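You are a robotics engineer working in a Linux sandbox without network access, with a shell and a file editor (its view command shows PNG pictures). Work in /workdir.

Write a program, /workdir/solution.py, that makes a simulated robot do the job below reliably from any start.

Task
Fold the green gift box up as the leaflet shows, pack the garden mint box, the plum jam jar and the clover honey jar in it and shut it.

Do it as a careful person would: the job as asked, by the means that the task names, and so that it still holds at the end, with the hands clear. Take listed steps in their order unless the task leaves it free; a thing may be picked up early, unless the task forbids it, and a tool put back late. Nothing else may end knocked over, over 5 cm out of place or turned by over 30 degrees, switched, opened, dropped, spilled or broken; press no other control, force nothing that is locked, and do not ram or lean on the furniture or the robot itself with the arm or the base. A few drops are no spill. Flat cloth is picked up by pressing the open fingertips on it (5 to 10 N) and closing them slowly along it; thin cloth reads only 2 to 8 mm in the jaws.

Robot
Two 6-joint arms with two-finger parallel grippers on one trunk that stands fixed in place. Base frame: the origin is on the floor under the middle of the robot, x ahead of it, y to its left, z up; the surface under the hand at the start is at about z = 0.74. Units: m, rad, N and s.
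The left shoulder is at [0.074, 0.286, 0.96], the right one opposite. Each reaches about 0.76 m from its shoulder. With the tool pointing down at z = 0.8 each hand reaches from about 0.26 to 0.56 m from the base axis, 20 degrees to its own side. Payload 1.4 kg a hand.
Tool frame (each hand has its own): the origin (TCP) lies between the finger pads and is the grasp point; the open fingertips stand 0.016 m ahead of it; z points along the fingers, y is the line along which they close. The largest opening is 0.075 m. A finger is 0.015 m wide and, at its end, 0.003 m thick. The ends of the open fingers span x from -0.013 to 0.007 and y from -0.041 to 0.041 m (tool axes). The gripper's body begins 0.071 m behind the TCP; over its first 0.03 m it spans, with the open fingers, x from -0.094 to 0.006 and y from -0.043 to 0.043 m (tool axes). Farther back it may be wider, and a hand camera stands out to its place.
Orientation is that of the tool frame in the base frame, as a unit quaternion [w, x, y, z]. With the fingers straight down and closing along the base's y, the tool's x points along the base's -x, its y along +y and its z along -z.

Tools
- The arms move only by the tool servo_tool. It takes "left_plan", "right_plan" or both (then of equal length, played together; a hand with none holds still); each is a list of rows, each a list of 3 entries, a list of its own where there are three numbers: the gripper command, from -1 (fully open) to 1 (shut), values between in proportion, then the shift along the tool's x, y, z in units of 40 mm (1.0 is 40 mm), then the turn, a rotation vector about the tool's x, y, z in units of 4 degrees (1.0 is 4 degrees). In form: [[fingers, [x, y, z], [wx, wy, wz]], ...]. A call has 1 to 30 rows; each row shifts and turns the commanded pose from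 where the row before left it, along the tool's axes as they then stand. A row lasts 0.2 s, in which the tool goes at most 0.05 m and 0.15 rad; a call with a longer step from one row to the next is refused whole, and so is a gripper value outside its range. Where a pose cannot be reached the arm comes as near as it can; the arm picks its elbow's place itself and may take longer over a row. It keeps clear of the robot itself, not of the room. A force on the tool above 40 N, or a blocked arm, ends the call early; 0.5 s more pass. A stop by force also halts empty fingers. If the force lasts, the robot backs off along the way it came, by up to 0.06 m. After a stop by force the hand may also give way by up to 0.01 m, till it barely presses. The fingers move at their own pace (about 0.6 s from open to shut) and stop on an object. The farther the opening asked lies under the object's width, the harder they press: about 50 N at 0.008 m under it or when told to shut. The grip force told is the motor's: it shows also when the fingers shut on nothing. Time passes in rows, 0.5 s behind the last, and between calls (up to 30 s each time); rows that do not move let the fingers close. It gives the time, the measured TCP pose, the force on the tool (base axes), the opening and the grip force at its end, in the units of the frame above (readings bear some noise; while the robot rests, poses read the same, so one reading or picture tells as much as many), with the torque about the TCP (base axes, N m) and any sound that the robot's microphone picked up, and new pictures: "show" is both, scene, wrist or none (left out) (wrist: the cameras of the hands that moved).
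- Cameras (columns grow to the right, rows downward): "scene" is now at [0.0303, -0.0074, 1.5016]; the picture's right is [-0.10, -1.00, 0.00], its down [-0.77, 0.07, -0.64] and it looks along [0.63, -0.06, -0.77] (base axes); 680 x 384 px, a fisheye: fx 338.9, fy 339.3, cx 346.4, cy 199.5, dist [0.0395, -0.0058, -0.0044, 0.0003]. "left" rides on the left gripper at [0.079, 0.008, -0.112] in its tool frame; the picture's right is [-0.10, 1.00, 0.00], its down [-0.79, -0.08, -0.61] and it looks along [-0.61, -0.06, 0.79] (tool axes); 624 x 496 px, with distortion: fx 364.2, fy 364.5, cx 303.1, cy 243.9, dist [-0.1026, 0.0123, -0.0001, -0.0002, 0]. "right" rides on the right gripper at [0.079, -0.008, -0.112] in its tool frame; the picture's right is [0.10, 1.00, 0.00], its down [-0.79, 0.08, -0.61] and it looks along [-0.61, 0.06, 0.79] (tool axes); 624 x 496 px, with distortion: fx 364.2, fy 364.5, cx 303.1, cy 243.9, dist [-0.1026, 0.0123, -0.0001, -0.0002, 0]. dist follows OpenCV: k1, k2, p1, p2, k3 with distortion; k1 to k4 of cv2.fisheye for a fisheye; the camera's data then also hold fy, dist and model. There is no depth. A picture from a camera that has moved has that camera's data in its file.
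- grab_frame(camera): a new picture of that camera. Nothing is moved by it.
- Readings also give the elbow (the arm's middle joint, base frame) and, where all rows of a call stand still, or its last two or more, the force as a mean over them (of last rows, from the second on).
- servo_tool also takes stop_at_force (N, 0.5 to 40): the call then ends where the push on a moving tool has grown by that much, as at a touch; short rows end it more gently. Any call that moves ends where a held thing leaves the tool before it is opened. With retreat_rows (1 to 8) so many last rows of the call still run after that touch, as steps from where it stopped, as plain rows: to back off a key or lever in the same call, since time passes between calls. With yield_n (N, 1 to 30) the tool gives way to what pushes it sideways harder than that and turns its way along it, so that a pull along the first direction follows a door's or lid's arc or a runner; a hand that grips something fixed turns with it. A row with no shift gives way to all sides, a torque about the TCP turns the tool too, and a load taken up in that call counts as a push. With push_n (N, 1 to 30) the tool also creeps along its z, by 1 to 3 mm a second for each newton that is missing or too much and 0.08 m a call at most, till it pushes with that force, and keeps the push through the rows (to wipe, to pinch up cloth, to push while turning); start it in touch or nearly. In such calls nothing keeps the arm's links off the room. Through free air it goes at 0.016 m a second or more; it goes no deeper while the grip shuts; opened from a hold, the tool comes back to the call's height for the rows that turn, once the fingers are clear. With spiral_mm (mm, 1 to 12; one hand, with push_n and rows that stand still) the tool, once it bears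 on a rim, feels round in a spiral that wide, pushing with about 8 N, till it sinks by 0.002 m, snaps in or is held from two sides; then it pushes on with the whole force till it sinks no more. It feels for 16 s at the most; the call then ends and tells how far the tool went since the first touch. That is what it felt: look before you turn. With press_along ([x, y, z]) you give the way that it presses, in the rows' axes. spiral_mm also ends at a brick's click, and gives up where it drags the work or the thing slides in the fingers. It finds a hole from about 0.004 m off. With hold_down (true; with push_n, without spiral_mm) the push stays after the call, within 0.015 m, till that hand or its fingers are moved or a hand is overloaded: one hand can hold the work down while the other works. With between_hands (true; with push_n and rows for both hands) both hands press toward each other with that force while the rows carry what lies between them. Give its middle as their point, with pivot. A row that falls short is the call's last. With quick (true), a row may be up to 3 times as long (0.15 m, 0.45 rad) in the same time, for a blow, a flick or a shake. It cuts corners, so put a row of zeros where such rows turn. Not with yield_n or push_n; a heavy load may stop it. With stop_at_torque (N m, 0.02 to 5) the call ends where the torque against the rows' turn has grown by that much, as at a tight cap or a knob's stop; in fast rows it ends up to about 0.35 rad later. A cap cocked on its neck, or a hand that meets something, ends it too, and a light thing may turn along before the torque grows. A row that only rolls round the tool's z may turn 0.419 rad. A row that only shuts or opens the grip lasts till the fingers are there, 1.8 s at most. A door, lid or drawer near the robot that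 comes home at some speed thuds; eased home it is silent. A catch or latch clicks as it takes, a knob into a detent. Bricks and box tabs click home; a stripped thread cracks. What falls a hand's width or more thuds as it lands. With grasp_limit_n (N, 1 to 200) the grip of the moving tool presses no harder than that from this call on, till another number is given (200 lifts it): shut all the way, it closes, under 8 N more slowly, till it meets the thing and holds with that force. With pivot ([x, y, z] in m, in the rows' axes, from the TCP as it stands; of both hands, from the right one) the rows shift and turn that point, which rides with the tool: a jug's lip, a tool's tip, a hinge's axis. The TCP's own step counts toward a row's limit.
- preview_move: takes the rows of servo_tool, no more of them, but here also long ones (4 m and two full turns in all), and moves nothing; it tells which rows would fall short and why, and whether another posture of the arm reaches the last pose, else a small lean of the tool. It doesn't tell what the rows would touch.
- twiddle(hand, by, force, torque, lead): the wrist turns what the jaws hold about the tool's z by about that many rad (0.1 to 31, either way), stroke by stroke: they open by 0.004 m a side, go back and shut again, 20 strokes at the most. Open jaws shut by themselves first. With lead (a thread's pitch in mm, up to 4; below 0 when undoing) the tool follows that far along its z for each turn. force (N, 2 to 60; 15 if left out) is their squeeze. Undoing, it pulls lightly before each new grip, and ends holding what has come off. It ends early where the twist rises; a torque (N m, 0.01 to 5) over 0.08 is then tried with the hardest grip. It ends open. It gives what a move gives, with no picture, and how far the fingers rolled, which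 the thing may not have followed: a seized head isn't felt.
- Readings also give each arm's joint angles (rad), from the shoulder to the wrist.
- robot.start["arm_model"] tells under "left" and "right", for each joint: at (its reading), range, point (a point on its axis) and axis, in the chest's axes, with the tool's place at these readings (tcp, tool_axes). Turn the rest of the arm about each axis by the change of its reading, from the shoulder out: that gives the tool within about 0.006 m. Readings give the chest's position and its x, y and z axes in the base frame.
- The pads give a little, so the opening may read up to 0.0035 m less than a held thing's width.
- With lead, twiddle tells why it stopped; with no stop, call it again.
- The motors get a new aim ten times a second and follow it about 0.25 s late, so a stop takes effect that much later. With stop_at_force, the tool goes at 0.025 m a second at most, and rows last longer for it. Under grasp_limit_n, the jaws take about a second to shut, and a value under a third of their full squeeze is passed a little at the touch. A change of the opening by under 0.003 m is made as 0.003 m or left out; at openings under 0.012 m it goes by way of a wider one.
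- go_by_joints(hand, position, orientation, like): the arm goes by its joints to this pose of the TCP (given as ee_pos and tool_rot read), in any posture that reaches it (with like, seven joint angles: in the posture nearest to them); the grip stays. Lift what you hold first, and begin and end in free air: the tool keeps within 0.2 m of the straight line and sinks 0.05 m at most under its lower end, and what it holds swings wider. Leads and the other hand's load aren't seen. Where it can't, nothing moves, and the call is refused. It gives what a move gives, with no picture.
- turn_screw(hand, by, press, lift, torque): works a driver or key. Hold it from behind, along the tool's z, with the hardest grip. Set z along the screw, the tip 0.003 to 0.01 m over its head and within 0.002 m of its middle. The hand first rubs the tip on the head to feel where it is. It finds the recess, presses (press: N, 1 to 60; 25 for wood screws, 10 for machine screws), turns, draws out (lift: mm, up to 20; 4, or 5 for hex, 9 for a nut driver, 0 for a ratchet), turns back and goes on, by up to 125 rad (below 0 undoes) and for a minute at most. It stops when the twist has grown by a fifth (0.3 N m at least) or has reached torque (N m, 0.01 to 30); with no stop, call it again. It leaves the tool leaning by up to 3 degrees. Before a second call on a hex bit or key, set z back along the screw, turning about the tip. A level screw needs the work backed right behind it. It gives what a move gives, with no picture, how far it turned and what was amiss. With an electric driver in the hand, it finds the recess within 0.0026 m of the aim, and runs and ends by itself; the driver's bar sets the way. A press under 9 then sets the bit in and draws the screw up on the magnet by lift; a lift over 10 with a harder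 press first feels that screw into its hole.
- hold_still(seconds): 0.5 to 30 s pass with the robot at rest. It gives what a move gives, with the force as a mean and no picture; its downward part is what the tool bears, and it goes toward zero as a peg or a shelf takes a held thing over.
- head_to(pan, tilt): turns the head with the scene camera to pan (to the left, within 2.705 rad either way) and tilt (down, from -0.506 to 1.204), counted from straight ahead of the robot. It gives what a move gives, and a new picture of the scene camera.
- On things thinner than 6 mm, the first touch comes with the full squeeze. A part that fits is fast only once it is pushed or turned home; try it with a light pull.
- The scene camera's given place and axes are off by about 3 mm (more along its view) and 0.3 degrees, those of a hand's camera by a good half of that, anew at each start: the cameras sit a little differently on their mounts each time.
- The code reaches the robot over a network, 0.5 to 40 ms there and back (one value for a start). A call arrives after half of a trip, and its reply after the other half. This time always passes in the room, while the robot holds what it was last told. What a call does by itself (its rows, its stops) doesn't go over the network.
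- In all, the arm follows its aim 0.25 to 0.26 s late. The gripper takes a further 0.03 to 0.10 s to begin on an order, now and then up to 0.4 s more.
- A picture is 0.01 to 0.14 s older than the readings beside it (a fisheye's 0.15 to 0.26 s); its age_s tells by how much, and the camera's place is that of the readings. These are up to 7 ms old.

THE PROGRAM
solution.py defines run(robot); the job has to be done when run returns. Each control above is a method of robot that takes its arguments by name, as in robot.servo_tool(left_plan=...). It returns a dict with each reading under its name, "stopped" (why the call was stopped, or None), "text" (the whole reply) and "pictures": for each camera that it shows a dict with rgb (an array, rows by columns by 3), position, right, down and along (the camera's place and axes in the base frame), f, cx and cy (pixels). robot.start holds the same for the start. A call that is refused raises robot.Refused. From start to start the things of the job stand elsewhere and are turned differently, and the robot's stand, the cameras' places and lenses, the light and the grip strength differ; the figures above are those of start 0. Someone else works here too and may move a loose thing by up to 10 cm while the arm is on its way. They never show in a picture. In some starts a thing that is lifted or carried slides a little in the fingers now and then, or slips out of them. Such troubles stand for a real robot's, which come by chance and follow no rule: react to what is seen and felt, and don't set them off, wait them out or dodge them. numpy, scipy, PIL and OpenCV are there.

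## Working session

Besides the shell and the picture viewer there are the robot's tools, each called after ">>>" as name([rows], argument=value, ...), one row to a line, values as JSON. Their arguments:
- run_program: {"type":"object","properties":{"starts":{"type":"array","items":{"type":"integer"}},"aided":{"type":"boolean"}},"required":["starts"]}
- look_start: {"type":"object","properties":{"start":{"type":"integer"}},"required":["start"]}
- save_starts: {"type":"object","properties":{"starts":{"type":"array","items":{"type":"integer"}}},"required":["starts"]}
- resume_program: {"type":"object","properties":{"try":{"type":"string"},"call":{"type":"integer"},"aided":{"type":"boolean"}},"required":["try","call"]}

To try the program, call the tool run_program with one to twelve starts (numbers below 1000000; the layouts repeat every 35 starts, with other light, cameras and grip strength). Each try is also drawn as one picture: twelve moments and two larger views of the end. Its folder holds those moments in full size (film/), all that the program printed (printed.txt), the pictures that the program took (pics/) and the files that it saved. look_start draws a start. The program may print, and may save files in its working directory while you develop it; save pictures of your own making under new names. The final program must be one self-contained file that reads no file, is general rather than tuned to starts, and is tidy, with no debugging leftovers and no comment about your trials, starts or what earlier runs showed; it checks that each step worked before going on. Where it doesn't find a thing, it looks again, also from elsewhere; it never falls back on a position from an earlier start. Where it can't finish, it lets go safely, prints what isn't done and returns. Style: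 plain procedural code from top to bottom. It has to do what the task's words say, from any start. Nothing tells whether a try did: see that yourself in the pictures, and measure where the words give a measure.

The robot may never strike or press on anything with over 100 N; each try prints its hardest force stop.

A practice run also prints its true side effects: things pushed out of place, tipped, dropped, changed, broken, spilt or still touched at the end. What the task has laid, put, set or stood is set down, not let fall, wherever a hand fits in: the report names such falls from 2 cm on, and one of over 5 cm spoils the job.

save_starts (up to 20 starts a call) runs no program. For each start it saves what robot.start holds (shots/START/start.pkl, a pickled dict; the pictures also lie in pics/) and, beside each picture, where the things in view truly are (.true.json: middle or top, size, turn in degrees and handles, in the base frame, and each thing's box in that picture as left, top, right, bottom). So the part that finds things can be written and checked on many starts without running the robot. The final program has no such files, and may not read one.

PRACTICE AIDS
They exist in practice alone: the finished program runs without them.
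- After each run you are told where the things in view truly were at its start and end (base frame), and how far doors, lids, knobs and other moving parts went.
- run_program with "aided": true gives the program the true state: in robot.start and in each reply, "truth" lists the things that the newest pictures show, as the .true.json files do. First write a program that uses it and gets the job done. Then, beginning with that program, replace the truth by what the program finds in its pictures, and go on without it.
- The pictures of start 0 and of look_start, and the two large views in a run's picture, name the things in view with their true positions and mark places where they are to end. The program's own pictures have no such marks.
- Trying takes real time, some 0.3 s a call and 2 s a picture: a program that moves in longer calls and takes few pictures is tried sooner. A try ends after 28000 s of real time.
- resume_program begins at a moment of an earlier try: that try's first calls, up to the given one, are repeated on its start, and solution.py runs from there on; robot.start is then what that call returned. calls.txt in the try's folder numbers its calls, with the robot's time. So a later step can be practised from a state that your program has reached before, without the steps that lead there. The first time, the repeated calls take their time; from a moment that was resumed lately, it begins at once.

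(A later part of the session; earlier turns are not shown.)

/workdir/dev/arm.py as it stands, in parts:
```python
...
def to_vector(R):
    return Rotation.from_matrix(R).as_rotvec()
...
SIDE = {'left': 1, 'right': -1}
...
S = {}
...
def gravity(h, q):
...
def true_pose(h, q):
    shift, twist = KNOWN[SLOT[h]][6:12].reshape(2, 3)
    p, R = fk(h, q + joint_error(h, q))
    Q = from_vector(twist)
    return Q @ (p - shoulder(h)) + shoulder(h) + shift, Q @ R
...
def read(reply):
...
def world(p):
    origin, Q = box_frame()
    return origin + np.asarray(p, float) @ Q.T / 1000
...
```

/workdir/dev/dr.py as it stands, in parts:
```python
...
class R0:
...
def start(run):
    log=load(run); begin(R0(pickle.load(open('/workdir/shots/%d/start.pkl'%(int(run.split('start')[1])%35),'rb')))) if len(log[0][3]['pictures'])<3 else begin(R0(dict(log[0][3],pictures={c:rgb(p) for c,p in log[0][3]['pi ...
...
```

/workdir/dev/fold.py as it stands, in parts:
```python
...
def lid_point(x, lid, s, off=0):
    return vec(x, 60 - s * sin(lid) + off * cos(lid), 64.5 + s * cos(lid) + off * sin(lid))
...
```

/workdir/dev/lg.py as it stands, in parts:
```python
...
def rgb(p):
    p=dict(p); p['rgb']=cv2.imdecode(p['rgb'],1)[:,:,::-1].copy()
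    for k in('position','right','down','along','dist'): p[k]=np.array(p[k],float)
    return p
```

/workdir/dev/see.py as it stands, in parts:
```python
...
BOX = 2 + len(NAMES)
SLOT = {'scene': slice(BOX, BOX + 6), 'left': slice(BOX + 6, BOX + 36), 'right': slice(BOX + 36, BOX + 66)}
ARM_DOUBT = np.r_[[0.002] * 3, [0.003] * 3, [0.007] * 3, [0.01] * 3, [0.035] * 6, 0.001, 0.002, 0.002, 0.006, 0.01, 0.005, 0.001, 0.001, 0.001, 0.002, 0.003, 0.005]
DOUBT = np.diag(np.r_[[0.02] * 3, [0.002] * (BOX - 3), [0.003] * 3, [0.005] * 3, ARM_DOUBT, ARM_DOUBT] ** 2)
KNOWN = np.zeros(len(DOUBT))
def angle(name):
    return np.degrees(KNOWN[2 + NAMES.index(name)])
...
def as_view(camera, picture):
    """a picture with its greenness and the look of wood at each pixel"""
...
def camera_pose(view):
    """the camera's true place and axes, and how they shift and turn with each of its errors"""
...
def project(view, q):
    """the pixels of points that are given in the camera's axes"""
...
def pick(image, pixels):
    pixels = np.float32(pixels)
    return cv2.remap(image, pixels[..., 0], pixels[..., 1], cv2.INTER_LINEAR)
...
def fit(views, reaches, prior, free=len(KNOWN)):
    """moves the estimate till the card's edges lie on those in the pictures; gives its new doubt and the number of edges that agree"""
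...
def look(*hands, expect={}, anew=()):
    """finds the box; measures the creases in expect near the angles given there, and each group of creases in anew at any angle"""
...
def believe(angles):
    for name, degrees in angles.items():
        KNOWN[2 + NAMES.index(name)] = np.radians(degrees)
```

>>> run_program(starts=[39,46,67,44,47,69,41,60], aided=true)

```text
start 39: the program ran to its end; ended at 1284 s after 1089 calls; force stops 0; side effects: none; picture: runs/091_start39/film.png
truly, at the start (base frame, m): green gift box middle [0.315, 0.091, 0.741], turned -86.0 degrees; garden mint box middle [0.422, -0.241, 0.758], turned -49.0 degrees; green gift box inside top [0.319, 0.091, 0.743], turned -86.0 degrees; plum jam jar middle [0.297, -0.35, 0.764], turned -49.0 degrees; clover honey jar middle [0.359, -0.295, 0.764], turned -49.0 degrees; preserves tray middle [0.361, -0.294, 0.745], turned -49.0 degrees; green gift box right front ear middle [0.234, -0.037, 0.741], turned to -0.0 degrees (shut 90.0, open 0.0); green gift box right outer wall middle [0.324, -0.039, 0.741], turned to -0.0 degrees (shut 90.0, open 0.0); green gift box front wall middle [0.225, 0.084, 0.741], turned to 0.0 degrees (shut 90.0, open 0.0); green gift box right wall top middle [0.327, -0.074, 0.741], turned to 0.0 degrees (shut 90.0, open 0.0); green gift box right inner wall middle [0.329, -0.108, 0.741], turned to 0.0 degrees (shut 90.0, open 0.0); green gift box right back ear middle [0.412, -0.024, 0.741], turned to 0.0 degrees (shut 90.0, open 0.0); green gift box back wall middle [0.405, 0.097, 0.741], turned to -0.0 degrees (shut 90.0, open 0.0); green gift box left front ear middle [0.217, 0.205, 0.741], turned to -0.0 degrees (shut 90.0, open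 0.0); green gift box left outer wall middle [0.306, 0.22, 0.741], turned to -0.0 degrees (shut 90.0, open 0.0); green gift box right lid wing middle [0.502, -0.007, 0.741], turned to 0.0 degrees (shut 90.0, open 0.0)
truly, at the end (base frame, m): green gift box middle [0.415, 0.171, 0.741], turned -89.0 degrees; garden mint box middle [0.416, 0.13, 0.756], turned 0.0 degrees; clover honey jar middle [0.399, 0.212, 0.762], turned -9.0 degrees; green gift box left wall top middle [0.414, 0.266, 0.805], turned to 87.7 degrees (shut 90.0, open 0.0); preserves tray middle [0.359, -0.297, 0.745], turned -48.0 degrees; green gift box left outer wall middle [0.414, 0.269, 0.773], turned to 89.6 degrees (shut 90.0, open 0.0); green gift box left inner wall middle [0.414, 0.262, 0.774], turned to 91.6 degrees (shut 90.0, open 0.0); green gift box left lid wing middle [0.415, 0.254, 0.779], turned to 98.8 degrees (shut 90.0, open 0.0); green gift box lid middle [0.415, 0.171, 0.802], turned to 91.2 degrees (shut 90.0, open 0.0); green gift box front wall middle [0.355, 0.17, 0.773], turned to 89.3 degrees (shut 90.0, open 0.0); green gift box tuck flap middle [0.358, 0.17, 0.772], turned to 88.4 degrees (shut 90.0, open 0.0); green gift box right wall top middle [0.416, 0.076, 0.805], turned to 86.2 degrees (shut 90.0, open 0.0); green gift box right inner wall middle [0.416, 0.08, 0.774], turned to 93.1 degrees (shut 90.0, open 0.0); green gift box right front ear middle [0.383, 0.075, 0.772], turned to 89.5 degrees (shut 90.0, open 0.0); green gift box right outer wall middle [0.416, 0.072, 0.773], turned to 89.6 degrees (shut 90.0, open 0.0)
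truly, parts that move: green gift box right front ear turns from 90 (shut) to 0 (open) degrees: -0 at the start, -53.2 to 153.3 on the way, 89.5 at the end; green gift box right outer wall turns from 90 (shut) to 0 (open) degrees: -0 at the start, -0 to 90.5 on the way, 89.6 at the end; green gift box front wall turns from 90 (shut) to 0 (open) degrees: 0 at the start, 0 to 153.5 on the way, 89.3 at the end; green gift box right wall top turns from 90 (shut) to 0 (open) degrees: 0 at the start, -1 to 89.8 on the way, 86.2 at the end; green gift box right inner wall turns from 90 (shut) to 0 (open) degrees: 0 at the start, 0 to 139.5 on the way, 93.1 at the end; green gift box right back ear turns from 90 (shut) to 0 (open) degrees: 0 at the start, 0 to 148.7 on the way, 89.5 at the end; green gift box back wall turns from 90 (shut) to 0 (open) degrees: -0 at the start, -0.2 to 91.2 on the way, 91.1 at the end; green gift box left front ear turns from 90 (shut) to 0 (open) degrees: -0 at the start, -53.2 to 154.6 on the way, 89.5 at the end

start 46: the program ran to its end; ended at 798 s after 601 calls; force stops 3, the hardest at 40 N; side effects: gift box is still touched; picture: runs/091_start46/film.png
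truly, at the start (base frame, m): green gift box middle [0.469, 0.144, 0.741], turned -67.0 degrees; garden mint box middle [0.528, -0.181, 0.758], turned 72.0 degrees; green gift box inside top [0.472, 0.146, 0.743], turned -67.0 degrees; plum jam jar middle [0.686, -0.233, 0.764], turned 72.0 degrees; clover honey jar middle [0.607, -0.207, 0.764], turned 72.0 degrees; green gift box front wall middle [0.385, 0.11, 0.741], turned to 0.0 degrees (shut 90.0, open 0.0); green gift box left front ear middle [0.34, 0.222, 0.741], turned to -0.0 degrees (shut 90.0, open 0.0); green gift box right front ear middle [0.433, -0.002, 0.741], turned to -0.0 degrees (shut 90.0, open 0.0); green gift box left outer wall middle [0.419, 0.264, 0.741], turned to -0.0 degrees (shut 90.0, open 0.0); green gift box left wall top middle [0.405, 0.297, 0.741], turned to 0.0 degrees (shut 90.0, open 0.0); green gift box right outer wall middle [0.519, 0.024, 0.741], turned to -0.0 degrees (shut 90.0, open 0.0); green gift box left inner wall middle [0.392, 0.328, 0.741], turned to 0.0 degrees (shut 90.0, open 0.0); green gift box right wall top middle [0.532, -0.008, 0.741], turned to 0.0 degrees (shut 90.0, open 0.0); green gift box back wall middle [0.552, 0.179, 0.741], turned to -0.0 degrees (shut 90.0, open 0.0); green gift box left back ear middle [0.504, 0.291, 0.741], turned to 0.0 degrees (shut 90.0, open 0.0); green gift box right inner wall middle [0.545, -0.039, 0.741], turned to 0.0 degrees (shut 90.0, open 0.0)
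truly, at the end (base frame, m): green gift box middle [0.39, 0.168, 0.741], turned -68.0 degrees; garden mint box middle [0.529, -0.214, 0.758], turned 72.0 degrees; green gift box inside top [0.393, 0.17, 0.743], turned -68.0 degrees; plum jam jar middle [0.687, -0.266, 0.764], turned 72.0 degrees; clover honey jar middle [0.608, -0.24, 0.764], turned 72.0 degrees; green gift box left lid wing middle [0.516, 0.335, 0.753], turned to 30.8 degrees (shut 90.0, open 0.0); green gift box back wall middle [0.474, 0.202, 0.742], turned to 0.0 degrees (shut 90.0, open 0.0); green gift box front wall middle [0.333, 0.145, 0.773], turned to 86.1 degrees (shut 90.0, open 0.0); green gift box left back ear middle [0.436, 0.291, 0.768], turned to 86.8 degrees (shut 90.0, open 0.0); green gift box right front ear middle [0.393, 0.066, 0.773], turned to 87.0 degrees (shut 90.0, open 0.0); green gift box right back ear middle [0.508, 0.112, 0.768], turned to 86.7 degrees (shut 90.0, open 0.0); green gift box left front ear middle [0.321, 0.245, 0.773], turned to 85.1 degrees (shut 90.0, open 0.0); green gift box right outer wall middle [0.438, 0.048, 0.742], turned to 0.1 degrees (shut 90.0, open 0.0); green gift box left outer wall middle [0.341, 0.289, 0.742], turned to 0.4 degrees (shut 90.0, open 0.0); green gift box lid middle [0.556, 0.236, 0.742], turned to -0.0 degrees (shut 90.0, open 0.0); green gift box tuck flap middle [0.635, 0.268, 0.742], turned to 0.2 degrees (shut 90.0, open 0.0)
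truly, parts that move: green gift box front wall turns from 90 (shut) to 0 (open) degrees: 0 at the start, 0 to 158.5 on the way, 86.1 at the end; green gift box left front ear turns from 90 (shut) to 0 (open) degrees: -0 at the start, -69.9 to 154.5 on the way, 85.1 at the end; green gift box right front ear turns from 90 (shut) to 0 (open) degrees: -0 at the start, -69.9 to 156.9 on the way, 87 at the end; green gift box left outer wall turns from 90 (shut) to 0 (open) degrees: -0 at the start, -0.1 to 0.8 on the way, 0.4 at the end; green gift box left wall top turns from 90 (shut) to 0 (open) degrees: 0 at the start, -0.6 to 0.1 on the way, -0.3 at the end; green gift box right outer wall turns from 90 (shut) to 0 (open) degrees: -0 at the start, -0.2 to 1.5 on the way, 0.1 at the end; green gift box left inner wall turns from 90 (shut) to 0 (open) degrees: 0 at the start, 0 to 56.1 on the way, 24.2 at the end; green gift box right wall top turns from 90 (shut) to 0 (open) degrees: 0 at the start, -0.7 to 0.6 on the way, -0.7 at the end
RuntimeError: a move was cut short

start 67: the program ran to its end; ended at 1282 s after 1098 calls; force stops 0; side effects: none; picture: runs/091_start67/film.png
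truly, at the start (base frame, m): green gift box middle [0.348, 0.337, 0.741], turned -153.0 degrees; garden mint box middle [0.532, -0.131, 0.758], turned -123.0 degrees; green gift box inside top [0.349, 0.334, 0.743], turned -153.0 degrees; plum jam jar middle [0.393, -0.039, 0.764], turned -123.0 degrees; clover honey jar middle [0.462, -0.085, 0.764], turned -123.0 degrees; green gift box back wall middle [0.389, 0.257, 0.741], turned to -0.0 degrees (shut 90.0, open 0.0); green gift box front wall middle [0.307, 0.418, 0.741], turned to 0.0 degrees (shut 90.0, open 0.0); green gift box right outer wall middle [0.232, 0.278, 0.741], turned to -0.0 degrees (shut 90.0, open 0.0); green gift box right back ear middle [0.281, 0.203, 0.741], turned to 0.0 degrees (shut 90.0, open 0.0); green gift box right wall top middle [0.201, 0.262, 0.741], turned to -0.0 degrees (shut 90.0, open 0.0); green gift box right front ear middle [0.199, 0.361, 0.741], turned to -0.0 degrees (shut 90.0, open 0.0); green gift box left outer wall middle [0.463, 0.397, 0.741], turned to -0.0 degrees (shut 90.0, open 0.0); green gift box left back ear middle [0.496, 0.313, 0.741], turned to 0.0 degrees (shut 90.0, open 0.0); green gift box lid middle [0.43, 0.178, 0.741], turned to -0.0 degrees (shut 90.0, open 0.0); green gift box left front ear middle [0.415, 0.472, 0.741], turned to -0.0 degrees (shut 90.0, open 0.0); green gift box right inner wall middle [0.17, 0.247, 0.741], turned to -0.0 degrees (shut 90.0, open 0.0)
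truly, at the end (base frame, m): green gift box middle [0.412, 0.172, 0.741], turned -93.0 degrees; garden mint box middle [0.419, 0.131, 0.756], turned 177.0 degrees; clover honey jar middle [0.401, 0.213, 0.762], turned -133.0 degrees; green gift box left wall top middle [0.417, 0.267, 0.805], turned to 88.1 degrees (shut 90.0, open 0.0); green gift box left outer wall middle [0.417, 0.27, 0.773], turned to 89.6 degrees (shut 90.0, open 0.0); green gift box left lid wing middle [0.417, 0.259, 0.779], turned to 89.2 degrees (shut 90.0, open 0.0); green gift box left inner wall middle [0.417, 0.263, 0.774], turned to 91.2 degrees (shut 90.0, open 0.0); green gift box lid middle [0.413, 0.172, 0.802], turned to 91.1 degrees (shut 90.0, open 0.0); green gift box front wall middle [0.353, 0.174, 0.773], turned to 89.2 degrees (shut 90.0, open 0.0); green gift box tuck flap middle [0.356, 0.174, 0.772], turned to 88.5 degrees (shut 90.0, open 0.0); green gift box right wall top middle [0.408, 0.076, 0.805], turned to 86.4 degrees (shut 90.0, open 0.0); green gift box right inner wall middle [0.408, 0.08, 0.774], turned to 92.9 degrees (shut 90.0, open 0.0); box leaflet middle [0.752, 0.369, 0.873], turned -86.0 degrees; green gift box right outer wall middle [0.407, 0.073, 0.773], turned to 89.6 degrees (shut 90.0, open 0.0)
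truly, parts that move: green gift box back wall turns from 90 (shut) to 0 (open) degrees: -0 at the start, -0.2 to 91.2 on the way, 91.2 at the end; green gift box front wall turns from 90 (shut) to 0 (open) degrees: 0 at the start, 0 to 151.3 on the way, 89.2 at the end; green gift box right outer wall turns from 90 (shut) to 0 (open) degrees: -0 at the start, -0.1 to 90.4 on the way, 89.6 at the end; green gift box right back ear turns from 90 (shut) to 0 (open) degrees: 0 at the start, 0 to 149.8 on the way, 89.5 at the end; green gift box right wall top turns from 90 (shut) to 0 (open) degrees: -0 at the start, -0.7 to 90.4 on the way, 86.4 at the end; green gift box right front ear turns from 90 (shut) to 0 (open) degrees: -0 at the start, -45.7 to 156.4 on the way, 89.5 at the end; green gift box left outer wall turns from 90 (shut) to 0 (open) degrees: -0 at the start, -0 to 90.5 on the way, 89.6 at the end; green gift box left back ear turns from 90 (shut) to 0 (open) degrees: 0 at the start, 0 to 147.8 on the way, 89.5 at the end

start 44: the program ran to its end; ended at 1300 s after 1056 calls; force stops 0; side effects: none; picture: runs/091_start44/film.png
truly, at the start (base frame, m): green gift box middle [0.368, 0.17, 0.741], turned -68.0 degrees; garden mint box middle [0.272, -0.137, 0.758], turned 74.0 degrees; green gift box inside top [0.372, 0.171, 0.743], turned -68.0 degrees; plum jam jar middle [0.432, -0.182, 0.764], turned 74.0 degrees; clover honey jar middle [0.352, -0.16, 0.764], turned 74.0 degrees; preserves tray middle [0.35, -0.159, 0.745], turned 74.0 degrees; green gift box front wall middle [0.284, 0.136, 0.741], turned to 0.0 degrees (shut 90.0, open 0.0); green gift box right front ear middle [0.331, 0.024, 0.741],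 turned to -0.0 degrees (shut 90.0, open 0.0); green gift box left front ear middle [0.24, 0.249, 0.741], turned to -0.0 degrees (shut 90.0, open 0.0); green gift box right inner wall middle [0.443, -0.015, 0.741], turned to 0.0 degrees (shut 90.0, open 0.0); green gift box left outer wall middle [0.319, 0.29, 0.741], turned to -0.0 degrees (shut 90.0, open 0.0); green gift box right outer wall middle [0.417, 0.049, 0.741], turned to -0.0 degrees (shut 90.0, open 0.0); green gift box right wall top middle [0.43, 0.017, 0.741], turned to 0.0 degrees (shut 90.0, open 0.0); green gift box back wall middle [0.452, 0.204, 0.741], turned to -0.0 degrees (shut 90.0, open 0.0); green gift box left wall top middle [0.306, 0.323, 0.741], turned to 0.0 degrees (shut 90.0, open 0.0); green gift box left back ear middle [0.405, 0.316, 0.741], turned to 0.0 degrees (shut 90.0, open 0.0)
truly, at the end (base frame, m): green gift box middle [0.418, 0.164, 0.741], turned -85.0 degrees; garden mint box middle [0.425, 0.123, 0.756], turned 3.0 degrees; clover honey jar middle [0.404, 0.202, 0.762], turned 49.0 degrees; green gift box left wall top middle [0.41, 0.259, 0.805], turned to 88.9 degrees (shut 90.0, open 0.0); green gift box left outer wall middle [0.409, 0.262, 0.773], turned to 89.6 degrees (shut 90.0, open 0.0); green gift box left lid wing middle [0.411, 0.251, 0.779], turned to 89.1 degrees (shut 90.0, open 0.0); green gift box lid middle [0.418, 0.164, 0.802], turned to 91.3 degrees (shut 90.0, open 0.0); green gift box front wall middle [0.359, 0.159, 0.773], turned to 89.4 degrees (shut 90.0, open 0.0); preserves tray middle [0.352, -0.16, 0.745], turned 73.0 degrees; green gift box right wall top middle [0.426, 0.069, 0.805], turned to 87.3 degrees (shut 90.0, open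 0.0)
truly, parts that move: green gift box front wall turns from 90 (shut) to 0 (open) degrees: 0 at the start, 0 to 147.5 on the way, 89.4 at the end; green gift box right front ear turns from 90 (shut) to 0 (open) degrees: -0 at the start, -30.2 to 157.1 on the way, 89.5 at the end; green gift box left front ear turns from 90 (shut) to 0 (open) degrees: -0 at the start, -30.2 to 154.1 on the way, 89.5 at the end; green gift box right inner wall turns from 90 (shut) to 0 (open) degrees: 0 at the start, 0 to 140 on the way, 92 at the end; green gift box left outer wall turns from 90 (shut) to 0 (open) degrees: -0 at the start, -0 to 90.5 on the way, 89.6 at the end; green gift box right outer wall turns from 90 (shut) to 0 (open) degrees: -0 at the start, -0 to 90.4 on the way, 89.6 at the end; green gift box right wall top turns from 90 (shut) to 0 (open) degrees: 0 at the start, -0.8 to 90.1 on the way, 87.3 at the end; green gift box back wall turns from 90 (shut) to 0 (open) degrees: -0 at the start, -0.2 to 91.2 on the way, 91 at the end

start 47: the program ran to its end; ended at 1334 s after 1144 calls; force stops 0; side effects: none; picture: runs/091_start47/film.png
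truly, at the start (base frame, m): green gift box middle [0.379, 0.175, 0.741], turned -124.0 degrees; garden mint box middle [0.272, -0.17, 0.758], turned 94.0 degrees; green gift box inside top [0.382, 0.172, 0.743], turned -124.0 degrees; plum jam jar middle [0.438, -0.158, 0.764], turned 94.0 degrees; clover honey jar middle [0.355, -0.164, 0.764], turned 94.0 degrees; green gift box right outer wall middle [0.306, 0.067, 0.741], turned to -0.0 degrees (shut 90.0, open 0.0); preserves tray middle [0.353, -0.164, 0.745], turned 94.0 degrees; green gift box right wall top middle [0.287, 0.038, 0.741], turned to 0.0 degrees (shut 90.0, open 0.0); green gift box right front ear middle [0.237, 0.124, 0.741], turned to -0.0 degrees (shut 90.0, open 0.0); green gift box right back ear middle [0.385, 0.024, 0.741], turned to 0.0 degrees (shut 90.0, open 0.0); green gift box right inner wall middle [0.268, 0.009, 0.741], turned to 0.0 degrees (shut 90.0, open 0.0); green gift box front wall middle [0.304, 0.225, 0.741], turned to 0.0 degrees (shut 90.0, open 0.0); green gift box back wall middle [0.454, 0.124, 0.741], turned to -0.0 degrees (shut 90.0, open 0.0); green gift box right lid wing middle [0.467, -0.018, 0.741], turned to 0.0 degrees (shut 90.0, open 0.0); green gift box lid middle [0.528, 0.074, 0.741], turned to -0.0 degrees (shut 90.0, open 0.0); green gift box left outer wall middle [0.452, 0.282, 0.741], turned to -0.0 degrees (shut 90.0, open 0.0)
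truly, at the end (base frame, m): green gift box middle [0.403, 0.167, 0.741], turned -88.0 degrees; garden mint box middle [0.407, 0.125, 0.756], turned 2.0 degrees; clover honey jar middle [0.389, 0.206, 0.762], turned 64.0 degrees; green gift box left wall top middle [0.401, 0.262, 0.805], turned to 88.2 degrees (shut 90.0, open 0.0); green gift box left outer wall middle [0.4, 0.265, 0.773], turned to 89.6 degrees (shut 90.0, open 0.0); green gift box left lid wing middle [0.401, 0.254, 0.779], turned to 89.4 degrees (shut 90.0, open 0.0); green gift box left inner wall middle [0.401, 0.258, 0.774], turned to 91.2 degrees (shut 90.0, open 0.0); green gift box lid middle [0.404, 0.167, 0.802], turned to 91.1 degrees (shut 90.0, open 0.0); green gift box front wall middle [0.344, 0.165, 0.773], turned to 89.2 degrees (shut 90.0, open 0.0); green gift box tuck flap middle [0.347, 0.165, 0.772], turned to 88.5 degrees (shut 90.0, open 0.0); preserves tray middle [0.353, -0.164, 0.745], turned 93.0 degrees; green gift box right wall top middle [0.406, 0.072, 0.805], turned to 86.6 degrees (shut 90.0, open 0.0); green gift box right inner wall middle [0.406, 0.075, 0.774], turned to 92.7 degrees (shut 90.0, open 0.0)
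truly, parts that move: green gift box right outer wall turns from 90 (shut) to 0 (open) degrees: -0 at the start, -0.1 to 90.4 on the way, 89.6 at the end; green gift box right wall top turns from 90 (shut) to 0 (open) degrees: 0 at the start, -1.8 to 90 on the way, 86.6 at the end; green gift box right front ear turns from 90 (shut) to 0 (open) degrees: -0 at the start, -29.3 to 156.4 on the way, 89.5 at the end; green gift box right back ear turns from 90 (shut) to 0 (open) degrees: 0 at the start, 0 to 149.6 on the way, 89.5 at the end; green gift box right inner wall turns from 90 (shut) to 0 (open) degrees: 0 at the start, 0 to 139.9 on the way, 92.7 at the end; green gift box front wall turns from 90 (shut) to 0 (open) degrees: 0 at the start, 0 to 147.3 on the way, 89.2 at the end; green gift box back wall turns from 90 (shut) to 0 (open) degrees: -0 at the start, -0.1 to 91.2 on the way, 91.2 at the end; green gift box right lid wing turns from 90 (shut) to 0 (open) degrees: 0 at the start, -3.7 to 161.5 on the way, 94.7 at the end

start 69: the program ran to its end; ended at 347 s after 295 calls; force stops 0; side effects: none; picture: runs/091_start69/film.png
truly, at the start (base frame, m): green gift box middle [0.336, 0.217, 0.741], turned -63.0 degrees; garden mint box middle [0.375, -0.201, 0.758], turned 110.0 degrees; green gift box inside top [0.34, 0.219, 0.743], turned -63.0 degrees; plum jam jar middle [0.531, -0.144, 0.764], turned 110.0 degrees; clover honey jar middle [0.453, -0.172, 0.764], turned 110.0 degrees; green gift box front wall middle [0.256, 0.176, 0.741], turned to 0.0 degrees (shut 90.0, open 0.0); green gift box right front ear middle [0.312, 0.069, 0.741], turned to -0.0 degrees (shut 90.0, open 0.0); green gift box right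 outer wall middle [0.395, 0.101, 0.741], turned to -0.0 degrees (shut 90.0, open 0.0); green gift box right wall top middle [0.411, 0.07, 0.741], turned to 0.0 degrees (shut 90.0, open 0.0); green gift box right inner wall middle [0.426, 0.039, 0.741], turned to 0.0 degrees (shut 90.0, open 0.0); green gift box back wall middle [0.417, 0.258, 0.741], turned to -0.0 degrees (shut 90.0, open 0.0); green gift box right back ear middle [0.471, 0.149, 0.741], turned to 0.0 degrees (shut 90.0, open 0.0); green gift box left front ear middle [0.202, 0.285, 0.741], turned to -0.0 degrees (shut 90.0, open 0.0); green gift box left outer wall middle [0.278, 0.333, 0.741], turned to -0.0 degrees (shut 90.0, open 0.0); green gift box left wall top middle [0.262, 0.364, 0.741], turned to 0.0 degrees (shut 90.0, open 0.0); green gift box left back ear middle [0.361, 0.365, 0.741], turned to 0.0 degrees (shut 90.0, open 0.0)
truly, at the end (base frame, m): green gift box middle [0.372, 0.151, 0.742], turned -87.0 degrees; garden mint box middle [0.376, -0.243, 0.758], turned 109.0 degrees; green gift box inside top [0.376, 0.151, 0.743], turned -87.0 degrees; plum jam jar middle [0.533, -0.189, 0.764], turned 109.0 degrees; clover honey jar middle [0.454, -0.216, 0.764], turned 109.0 degrees; green gift box right back ear middle [0.467, 0.034, 0.742], turned to 0.0 degrees (shut 90.0, open 0.0); green gift box right outer wall middle [0.379, 0.021, 0.742], turned to 0.1 degrees (shut 90.0, open 0.0); green gift box right wall top middle [0.381, -0.014, 0.742], turned to -1.3 degrees (shut 90.0, open 0.0); green gift box right inner wall middle [0.382, -0.046, 0.752], turned to 21.6 degrees (shut 90.0, open 0.0); green gift box right lid wing middle [0.558, 0.05, 0.742], turned to 0.0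 degrees (shut 90.0, open 0.0); green gift box back wall middle [0.463, 0.155, 0.742], turned to -0.0 degrees (shut 90.0, open 0.0); green gift box right front ear middle [0.289, 0.026, 0.742], turned to 0.0 degrees (shut 90.0, open 0.0); green gift box lid middle [0.552, 0.16, 0.741], turned to 0.0 degrees (shut 90.0, open 0.0); green gift box front wall middle [0.282, 0.147, 0.742], turned to 0.0 degrees (shut 90.0, open 0.0); green gift box tuck flap middle [0.637, 0.164, 0.742], turned to 0.1 degrees (shut 90.0, open 0.0); preserves tray middle [0.452, -0.216, 0.745], turned 109.0 degrees
truly, parts that move: green gift box front wall turns from 90 (shut) to 0 (open) degrees: 0 at the start, 0 to 0 on the way, 0 at the end; green gift box right front ear turns from 90 (shut) to 0 (open) degrees: -0 at the start, -0 to -0 on the way, 0 at the end; green gift box right outer wall turns from 90 (shut) to 0 (open) degrees: -0 at the start, -0 to 0.1 on the way, 0.1 at the end; green gift box right wall top turns from 90 (shut) to 0 (open) degrees: 0 at the start, -1.5 to 0.6 on the way, -1.3 at the end; green gift box right inner wall turns from 90 (shut) to 0 (open) degrees: 0 at the start, 0 to 59.4 on the way, 21.6 at the end; green gift box back wall turns from 90 (shut) to 0 (open) degrees: -0 at the start, -0 to -0 on the way, -0 at the end; green gift box right back ear turns from 90 (shut) to 0 (open) degrees: 0 at the start, 0 to 0 on the way, 0 at the end; green gift box left front ear turns from 90 (shut) to 0 (open) degrees: -0 at the start, -0 to -0 on the way, 0 at the end
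RuntimeError: the box is not seen as expected

start 41: the program ran to its end; ended at 1355 s after 1090 calls; force stops 0; side effects: gift tray was pushed out of place; picture: runs/091_start41/film.png
truly, at the start (base frame, m): green gift box middle [0.434, 0.213, 0.741], turned -98.0 degrees; garden mint box middle [0.465, -0.213, 0.758], turned 123.0 degrees; green gift box inside top [0.438, 0.212, 0.743], turned -98.0 degrees; plum jam jar middle [0.604, -0.121, 0.764], turned 123.0 degrees; clover honey jar middle [0.534, -0.167, 0.764], turned 123.0 degrees; green gift box right front ear middle [0.33, 0.105, 0.741], turned to -0.0 degrees (shut 90.0, open 0.0); green gift box right outer wall middle [0.417, 0.084, 0.741], turned to -0.0 degrees (shut 90.0, open 0.0); green gift box right wall top middle [0.412, 0.049, 0.741], turned to 0.0 degrees (shut 90.0, open 0.0); green gift box front wall middle [0.345, 0.225, 0.741], turned to 0.0 degrees (shut 90.0, open 0.0); green gift box right inner wall middle [0.407, 0.015, 0.741], turned to 0.0 degrees (shut 90.0, open 0.0); green gift box right back ear middle [0.506, 0.08, 0.741], turned to 0.0 degrees (shut 90.0, open 0.0); green gift box back wall middle [0.524, 0.2, 0.741], turned to -0.0 degrees (shut 90.0, open 0.0); green gift box left front ear middle [0.362, 0.345, 0.741], turned to -0.0 degrees (shut 90.0, open 0.0); green gift box left outer wall middle [0.452, 0.341, 0.741], turned to -0.0 degrees (shut 90.0, open 0.0); green gift box right lid wing middle [0.598, 0.079, 0.741], turned to 0.0 degrees (shut 90.0, open 0.0); green gift box left wall top middle [0.457, 0.376, 0.741], turned to 0.0 degrees (shut 90.0, open 0.0)
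truly, at the end (base frame, m): green gift box middle [0.407, 0.169, 0.741], turned -87.0 degrees; green gift box right wall top middle [0.412, 0.074, 0.805], turned to 86.0 degrees (shut 90.0, open 0.0); green gift box right outer wall middle [0.412, 0.07, 0.773], turned to 89.6 degrees (shut 90.0, open 0.0); green gift box right lid wing middle [0.412, 0.083, 0.779], turned to 92.2 degrees (shut 90.0, open 0.0); green gift box lid middle [0.407, 0.169, 0.802], turned to 91.1 degrees (shut 90.0, open 0.0); green gift box back wall middle [0.465, 0.172, 0.773], turned to 91.2 degrees (shut 90.0, open 0.0); green gift box tuck flap middle [0.35, 0.166, 0.772], turned to 88.5 degrees (shut 90.0, open 0.0); green gift box front wall middle [0.347, 0.166, 0.773], turned to 89.2 degrees (shut 90.0, open 0.0); preserves tray middle [0.537, -0.222, 0.745], turned 124.0 degrees; green gift box left wall top middle [0.402, 0.264, 0.805], turned to 87.0 degrees (shut 90.0, open 0.0); green gift box left outer wall middle [0.402, 0.267, 0.773], turned to 89.6 degrees (shut 90.0, open 0.0); green gift box left inner wall middle [0.402, 0.26, 0.774], turned to 92.3 degrees (shut 90.0, open 0.0); green gift box left lid wing middle [0.403, 0.254, 0.779], turned to 94.3 degrees (shut 90.0, open 0.0)
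truly, parts that move: green gift box right front ear turns from 90 (shut) to 0 (open) degrees: -0 at the start, -71 to 156.8 on the way, 89.5 at the end; green gift box right outer wall turns from 90 (shut) to 0 (open) degrees: -0 at the start, -0.1 to 90.4 on the way, 89.6 at the end; green gift box right wall top turns from 90 (shut) to 0 (open) degrees: 0 at the start, -1.3 to 89.3 on the way, 86 at the end; green gift box front wall turns from 90 (shut) to 0 (open) degrees: 0 at the start, 0 to 158.8 on the way, 89.2 at the end; green gift box right inner wall turns from 90 (shut) to 0 (open) degrees: 0 at the start, -0.1 to 137.9 on the way, 93.3 at the end; green gift box right back ear turns from 90 (shut) to 0 (open) degrees: 0 at the start, 0 to 148.8 on the way, 89.5 at the end; green gift box back wall turns from 90 (shut) to 0 (open) degrees: -0 at the start, -0.2 to 91.2 on the way, 91.2 at the end; green gift box left front ear turns from 90 (shut) to 0 (open) degrees: -0 at the start, -71 to 155.7 on the way, 89.5 at the end
RuntimeError: the lid is not shut

start 60: the program ran to its end; ended at 1447 s after 1177 calls; force stops 0; side effects: none; picture: runs/091_start60/film.png
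truly, at the start (base frame, m): green gift box middle [0.469, 0.09, 0.741], turned -106.0 degrees; garden mint box middle [0.591, -0.337, 0.758], turned -124.0 degrees; green gift box inside top [0.472, 0.088, 0.743], turned -106.0 degrees; plum jam jar middle [0.453, -0.245, 0.764], turned -124.0 degrees; clover honey jar middle [0.522, -0.291, 0.764], turned -124.0 degrees; green gift box right front ear middle [0.349, -0.002, 0.741], turned to -0.0 degrees (shut 90.0, open 0.0); green gift box front wall middle [0.382, 0.115, 0.741], turned to 0.0 degrees (shut 90.0, open 0.0); green gift box right outer wall middle [0.432, -0.035, 0.741], turned to -0.0 degrees (shut 90.0, open 0.0); green gift box right wall top middle [0.422, -0.069, 0.741], turned to 0.0 degrees (shut 90.0, open 0.0); green gift box right inner wall middle [0.413, -0.102, 0.741], turned to 0.0 degrees (shut 90.0, open 0.0); green gift box left front ear middle [0.417, 0.231, 0.741], turned to -0.0 degrees (shut 90.0, open 0.0); green gift box right back ear middle [0.52, -0.052, 0.741], turned to 0.0 degrees (shut 90.0, open 0.0); green gift box left outer wall middle [0.505, 0.214, 0.741], turned to -0.0 degrees (shut 90.0, open 0.0); green gift box back wall middle [0.556, 0.064, 0.741], turned to -0.0 degrees (shut 90.0, open 0.0); green gift box left wall top middle [0.515, 0.248, 0.741], turned to 0.0 degrees (shut 90.0, open 0.0); green gift box left inner wall middle [0.524, 0.281, 0.741], turned to 0.0 degrees (shut 90.0, open 0.0)
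truly, at the end (base frame, m): green gift box middle [0.416, 0.174, 0.741], turned -87.0 degrees; green gift box right wall top middle [0.421, 0.079, 0.805], turned to 85.9 degrees (shut 90.0, open 0.0); green gift box right outer wall middle [0.422, 0.075, 0.773], turned to 89.6 degrees (shut 90.0, open 0.0); green gift box right lid wing middle [0.421, 0.091, 0.779], turned to 100.7 degrees (shut 90.0, open 0.0); green gift box lid middle [0.417, 0.174, 0.802], turned to 91.4 degrees (shut 90.0, open 0.0); green gift box back wall middle [0.475, 0.177, 0.773], turned to 90.9 degrees (shut 90.0, open 0.0); green gift box tuck flap middle [0.36, 0.171, 0.772], turned to 88.2 degrees (shut 90.0, open 0.0); green gift box front wall middle [0.357, 0.171, 0.773], turned to 89.4 degrees (shut 90.0, open 0.0); green gift box left wall top middle [0.411, 0.269, 0.805], turned to 87.4 degrees (shut 90.0, open 0.0); green gift box left outer wall middle [0.411, 0.272, 0.773], turned to 89.6 degrees (shut 90.0, open 0.0); green gift box left lid wing middle [0.412, 0.261, 0.779], turned to 89.1 degrees (shut 90.0, open 0.0); green gift box left inner wall middle [0.411, 0.265, 0.774], turned to 91.9 degrees (shut 90.0, open 0.0); preserves tray middle [0.523, -0.335, 0.745], turned -124.0 degrees
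truly, parts that move: green gift box right front ear turns from 90 (shut) to 0 (open) degrees: -0 at the start, -23.3 to 155.7 on the way, 89.5 at the end; green gift box front wall turns from 90 (shut) to 0 (open) degrees: 0 at the start, 0 to 145 on the way, 89.4 at the end; green gift box right outer wall turns from 90 (shut) to 0 (open) degrees: -0 at the start, -0 to 90.4 on the way, 89.6 at the end; green gift box right wall top turns from 90 (shut) to 0 (open) degrees: 0 at the start, -0.9 to 89.1 on the way, 85.9 at the end; green gift box right inner wall turns from 90 (shut) to 0 (open) degrees: 0 at the start, 0 to 140.2 on the way, 93.4 at the end; green gift box left front ear turns from 90 (shut) to 0 (open) degrees: -0 at the start, -23.3 to 154.9 on the way, 89.5 at the end; green gift box right back ear turns from 90 (shut) to 0 (open) degrees: 0 at the start, 0 to 149.1 on the way, 89.5 at the end; green gift box left outer wall turns from 90 (shut) to 0 (open) degrees: -0 at the start, -0 to 90.5 on the way, 89.6 at the end
RuntimeError: the lid is not shut
```

```bash
cd /workdir/dev; ./sm 091 | cut -c1-140; for s in 41 60; do W=120 ./lk 091_start$s 900 2000 '^L.*(lid_is_down|persist)' | cut -d'|' -f1; done
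```

```text
== 091_start39
1 ! #530 roll_side:16 STOP stopped in row 9 (right hand): the held thing left the tool; the commanded pose is now the measured one
plum 0 clove 0 clove 0 274/4,198/8 lid 89(91) 
== 091_start41
1 ! #772 bring:1 STOP stopped in row 4 (right hand): the held thing left the tool; the commanded pose is now the measured one
1 Trying again, as the clover honey jar has slipped out
2 Trying again, as the lid is not shut
1  raise RuntimeError(trouble)
1 RuntimeError: the lid is not shut
clove 0 clove 0 clove 0 285/10,105/18 lid 72(91) 279/9,102/18 lid 72(91) 283/9,106/18 lid 72(91) 
== 091_start44
plum 0 clove 0 clove 0 280/1,193/3 lid 90(91) 
== 091_start46
1 ! #352 pinch:28 STOP stopped in row 7 (left hand): the held thing left the tool; the commanded pose is now the measured one
1 ! #537 grip_wing:9 STOP stopped in row 7 (left hand): the force on the tool passed its limit at 40 N (the readings are from after the 
1 Trying again, as a move was cut short
1 ! #569 grip_wing:9 STOP stopped in row 6 (left hand): the force on the tool passed its limit at 40 N (the readings are from after the 
1 Trying again, as a move was cut short
1 ! #601 grip_wing:9 STOP stopped in row 7 (left hand): the force on the tool passed its limit at 40 N (the readings are from after the 
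1  raise RuntimeError(trouble)
1 RuntimeError: a move was cut short

== 091_start47
plum 0 clove 0 clove 0 275/10,205/9 lid 89(91) 
== 091_start60
1 ! #294 pinch:29 STOP stopped in row 2 (left hand): the held thing left the tool; the commanded pose is now the measured one
2 Trying again, as the lid is not shut
1  raise RuntimeError(trouble)
1 RuntimeError: the lid is not shut
plum 0 clove 0 clove 0 293/6,108/10 lid 72(91) 284/5,107/7 lid 72(91) 285/5,104/6 lid 72(91) 
== 091_start67
1 ! #562 roll_side:16 STOP stopped in row 9 (right hand): the held thing left the tool; the commanded pose is now the measured one
plum 0 clove 0 clove 0 263/7,203/19 lid 88(91) 
== 091_start69
2 Trying again, as the box is not seen as expected
1  raise RuntimeError('the box is not seen as expected')
1 RuntimeError: the box is not seen as expected

L #1021 lid_is_down:4 411 171 -87 err 4 2 -0 285/10,105/18 lid 72(91) 
L #1042 persist:18 411 171 -87 err 4 2 -0 258/2,131/15,168/5 lid 92(91) tuck 82(88) 
L #1056 lid_is_down:4 411 171 -87 err 4 2 -0 279/9,102/18 lid 72(91) 
L #1077 persist:18 411 171 -87 err 4 2 -0 261/1,138/17,164/4 lid 93(91) tuck 82(88) 
L #1090 lid_is_down:4 411 171 -87 err 4 2 -0 283/9,106/18 lid 72(91) 
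L #1107 lid_is_down:4 421 178 -87 err 5 4 0 293/6,108/10 lid 72(91) 
L #1128 persist:18 420 178 -87 err 4 4 -0 289/5,132/27,157/5 lid 91(91) tuck 88(88) 
L #1142 lid_is_down:4 421 178 -87 err 5 4 -0 284/5,107/7 lid 72(91) 
L #1163 persist:18 420 178 -87 err 4 4 -0 288/4,131/27,160/5 lid 91(91) tuck 88(88) 
L #1177 lid_is_down:4 421 178 -87 err 5 4 -0 285/5,104/6 lid 72(91) 
```

```bash
cd /workdir/dev && SZ=480 N=4 python3 dr.py 091_start41 1021 091_start60 1107 091_start69 294 295 >/dev/null; W=170 ./lk 091_start69 230 300 '^L|^Try|pinch:(1[0-9]|2[0-9]) ' | tail -16
```

```text
 m #261 pinch:21 l [-116.2 183 2.1] err [-1 -7 -1] F [-1 -2 9] w 65.7 0.0
 m #262 pinch:22 l [-115.6 181.8 -0.2] err [-1 -8 -3] F [1 1 15] w 65.4 0.1
 m #263 pinch:22 l [-116.5 181.8 -2.4] err [-2 -8 -6] F [1 1 20] w 65.4 0.1
 m #263 pinch:22 bear 23 l [-116.5 181.8 -2.4] err [-2 -8 -6] F [1 1 20] w 65.4 0.1
 m #264 pinch:24 l [-115.9 181 -2.9] err [-4 -9 -6] F [-2 1 19] w 54.3 10.1
 m #265 pinch:27 l [-102 193.7 20.1] err [-3 4 -6] F [-4 4 23] w 50.5 6.2
 m #266 pinch:28 l [-109 183.6 13.4] err [-2 -6 -6] F [-2 4 19] w 50.2 5.5
 m #267 pinch:29 l [-116.8 183.6 20.6] err [-6 -6 -1] F [-1 2 11] w 64.6 0.1
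L #270 pinch:14 373 157 -87 err 1 6 0 203/1,47/0 lw 20(18) | ri=22 li=25 lw=18
L #273 pinch:14 373 157 -87 err 1 6 0 None rbe 0(0) | ri=22 li=25 lw=18
Trying again, as the box is not seen as expected
L #281 persist:18 373 157 -87 err 1 6 0 201/1,163/0 rbe 0(0) | ri=22 li=25 lw=18
L #284 pinch:14 373 157 -87 err 1 6 0 None rbe 0(0) | ri=22 li=25 lw=18
Trying again, as the box is not seen as expected
L #292 persist:18 373 156 -87 err 1 5 0 204/1,162/1 rbe -0(0) | ri=22 li=25 lw=18
L #295 pinch:14 373 156 -87 err 1 5 0 None rbe -0(0) | ri=22 li=25 lw=18
```

View /workdir/dev/t.jpg

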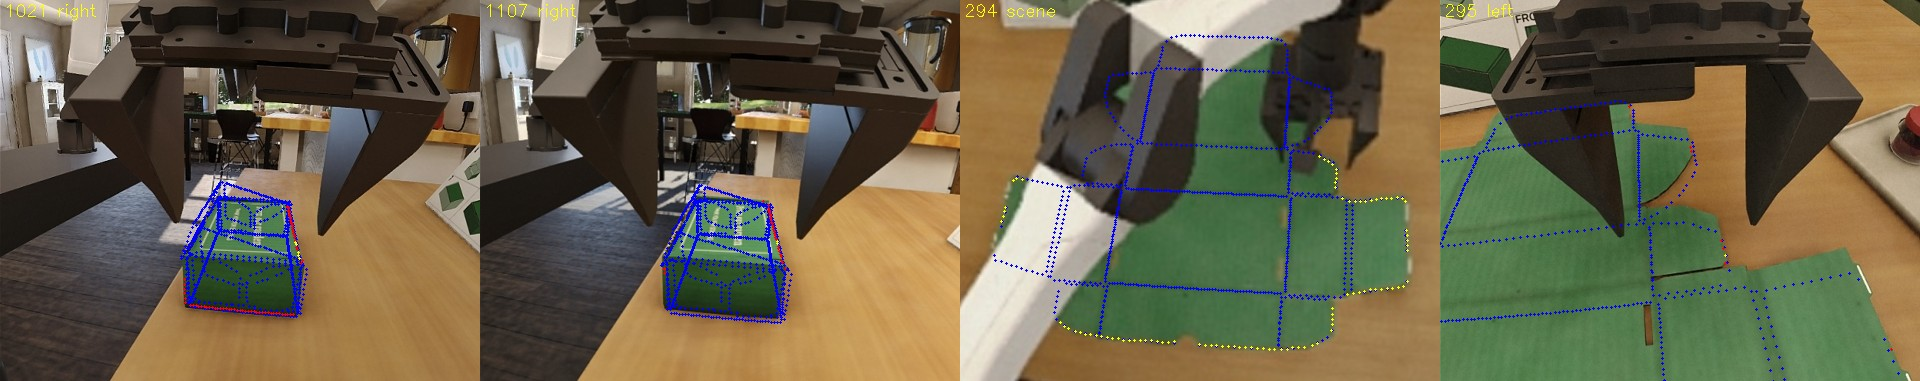

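```bash
cd /workdir/dev && cat > t22.py <<'E'
import sys,glob,re
from dr import *
exec(open('fold.py').read())
np.set_printoptions(precision=2)
for d in sorted(glob.glob('/workdir/runs/088*')+glob.glob('/workdir/runs/091*')):
    txt=open(d+'/out.txt').read(); m=re.search(r'L #(\d+) lid_is_down',txt)
    if not m: continue
    n=int(m.group(1)); log=start(d.split('/')[-1]); KNOWN[:]=log[n-2][3]['known']
    believe({'lid':90,'tuck':88}); V={c:as_view(c,rgb(log[k][3]['pictures'][c])) for k,c in((n-1,'scene'),(n,'right'))}; S['bent']={'back','lid','tuck','front'}
    import dr; dr.snap=lambda c:V[c]
    try: views=look('right')
    except RuntimeError: print('not seen'); continue
    view=views[1]; C,A,_=camera_pose(view)
    pts=world([[lid_point(-80,a,s) for s in range(85,111,5)] for a in range(90,0,-3)]); g=np.median(pick(view['green'],project(view,(pts-C)@A)),1)
    print(d[-7:],round(angle('lid')),[(v['agree'].item(),int(v['belied'])) for v in views],g[:7],'max<=72 %.2f'%g[6:].max(),re.findall(r'shut_lid:\d+ bear \d+ r \[.*?\] err (\[.*?\])',txt)[0])
E
python3 t22.py; grep -h 'shut_lid.* bear' /workdir/runs/084*/out.txt | cut -c1-100 | head -3
cat > t29.py <<'E'
import sys
from dr import *
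log=start(sys.argv[1]); 
for n in map(int,sys.argv[2:]):
    KNOWN[:]=log[n][3]['known']; h=next(iter(log[n][3]['pictures'])); v=as_view(h,rgb(log[n][3]['pictures'][h])); k0=KNOWN.copy(); C0,A0,_=camera_pose(v); p0,R0=true_pose(h,v['q'])
    DOUBT[:]=np.diag(np.r_[[1e-5]*BOX,[1e-5]*6,ARM_DOUBT/2,ARM_DOUBT/2]**2)
    for s in SIDE: i=SLOT[s].start; DOUBT[i:i+6,i:i+6]=np.eye(6)*1e-10
    a=fit([v],(30,20,12,8,5,3,2),k0.copy())[1]; p,R=true_pose(h,v['q'])
    print(n,h,'agree',a,v['belied'],'tip shift',((p-p0)*1000).round(1),'turn',np.degrees(to_vector(R@R0.T)).round(1),'q',np.degrees(v['q']).round(),'g',gravity(h,v['q']).round(2),'dq',np.degrees((KNOWN-k0)[SLOT[h]][12:18]).round(1))
E
python3 t29.py 091_start69 273 284 270; grep '^cal' /workdir/runs/091_start69/out.txt | cut -c1-120
```

```text
start15 90 [(255, 6), (149, 10)] [ 0.49 -0.13 -0.27 -0.26 -0.26 -0.26 -0.26] max<=72 -0.11 [  1.  14. -13.]
start17 90 [(270, 0), (197, 16)] [ 0.65  0.01 -0.15 -0.16 -0.15 -0.14 -0.14] max<=72 -0.03 [ -0.  11. -11.]
start22 89 [(257, 3), (198, 11)] [ 0.55 -0.06 -0.21 -0.21 -0.21 -0.22 -0.22] max<=72 -0.09 [  1.  11. -12.]
start26 90 [(248, 5), (117, 9)] [ 0.67 -0.01 -0.18 -0.19 -0.2  -0.18 -0.17] max<=72 -0.07 [  1.  10. -16.]
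_start7 89 [(251, 3), (192, 3)] [ 0.52 -0.02 -0.16 -0.16 -0.16 -0.16 -0.16] max<=72 -0.06 [ -0.  15. -11.]
start39 90 [(257, 6), (182, 4)] [ 0.53 -0.06 -0.24 -0.26 -0.27 -0.29 -0.29] max<=72 -0.10 [  1.  15. -14.]
start41 90 [(240, 2), (102, 19)] [ 0.62  0.01 -0.12 -0.1  -0.1  -0.06 -0.06] max<=72 -0.01 [ -2.   9. -11.]
start44 89 [(274, 4), (178, 3)] [ 0.46 -0.06 -0.19 -0.21 -0.2  -0.22 -0.22] max<=72 -0.09 [  4.  16. -13.]
start47 89 [(255, 11), (187, 9)] [ 0.79  0.05 -0.15 -0.16 -0.16 -0.16 -0.16] max<=72 -0.02 [  2.  13. -12.]
start60 90 [(256, 8), (109, 3)] [ 0.55 -0.02 -0.16 -0.17 -0.16 -0.14 -0.12] max<=72 -0.02 [ -2.   8. -13.]
start67 89 [(251, 11), (182, 17)] [ 0.59 -0.02 -0.19 -0.2  -0.2  -0.21 -0.21] max<=72 -0.07 [ -2.   7. -11.]
   m #96 shut_lid:15 bear 17 r [ -3.5 -28.5  69.6] err [-2. 24. -2.] F [ 1. -0. 15.] w 74.8 0.5
273 left agree 78 4 tip shift [-13.5  -0.8  -1.6] turn [-0.1  0.6 -0.9] q [-33.  64.  42.  70.  -3. -37.] g [ 0.   12.06  4.78  0.06  0.01  0.  ] dq [-0.7 -0.2  0.7 -0.   0.4  0.1]
284 left agree 77 5 tip shift [-14.5  -1.3  -1.9] turn [-0.2  0.7 -1.3] q [-34.  64.  42.  71.  -2. -36.] g [ 0.   12.07  4.78  0.06  0.01  0.  ] dq [-0.8 -0.2  0.7 -0.   0.5  0.4]
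270 left agree 34 5 tip shift [-0.5 -6.  -1.1] turn [ 0.1 -0.  -0.6] q [-3. 44. 74. 40. -2. -6.] g [ 0.   10.7   5.05  0.47  0.01  0.  ] dq [-0.6  0.   0.  -0.1 -0.1 -0. ]
cal l [21.  2.  2.] [0.9 0.4 1.4 3.5 0.5 1.4] scene [-0.3  0.6 -5.1] [-0.09 -0.17 -0.07]
cal r [-9.  5. -1.] [-0.2 -0.4 -0.4 -2.4 -0.3  1.3] scene [ 0.2 -0.4 -4.9] [-0.05 -0.14 -0.23]
cal l [22.  2.  3.] [0.7 0.5 1.1 3.5 0.7 1.2] scene [ 0.3 -0.4 -5. ] [-0.04 -0.13 -0.23]
cal r [-8.  5.  2.] [-0.   0.3 -0.1 -2.8 -0.6  1.6] scene [ 0.3 -0.6 -5.3] [-0.05 -0.12 -0.23]
```

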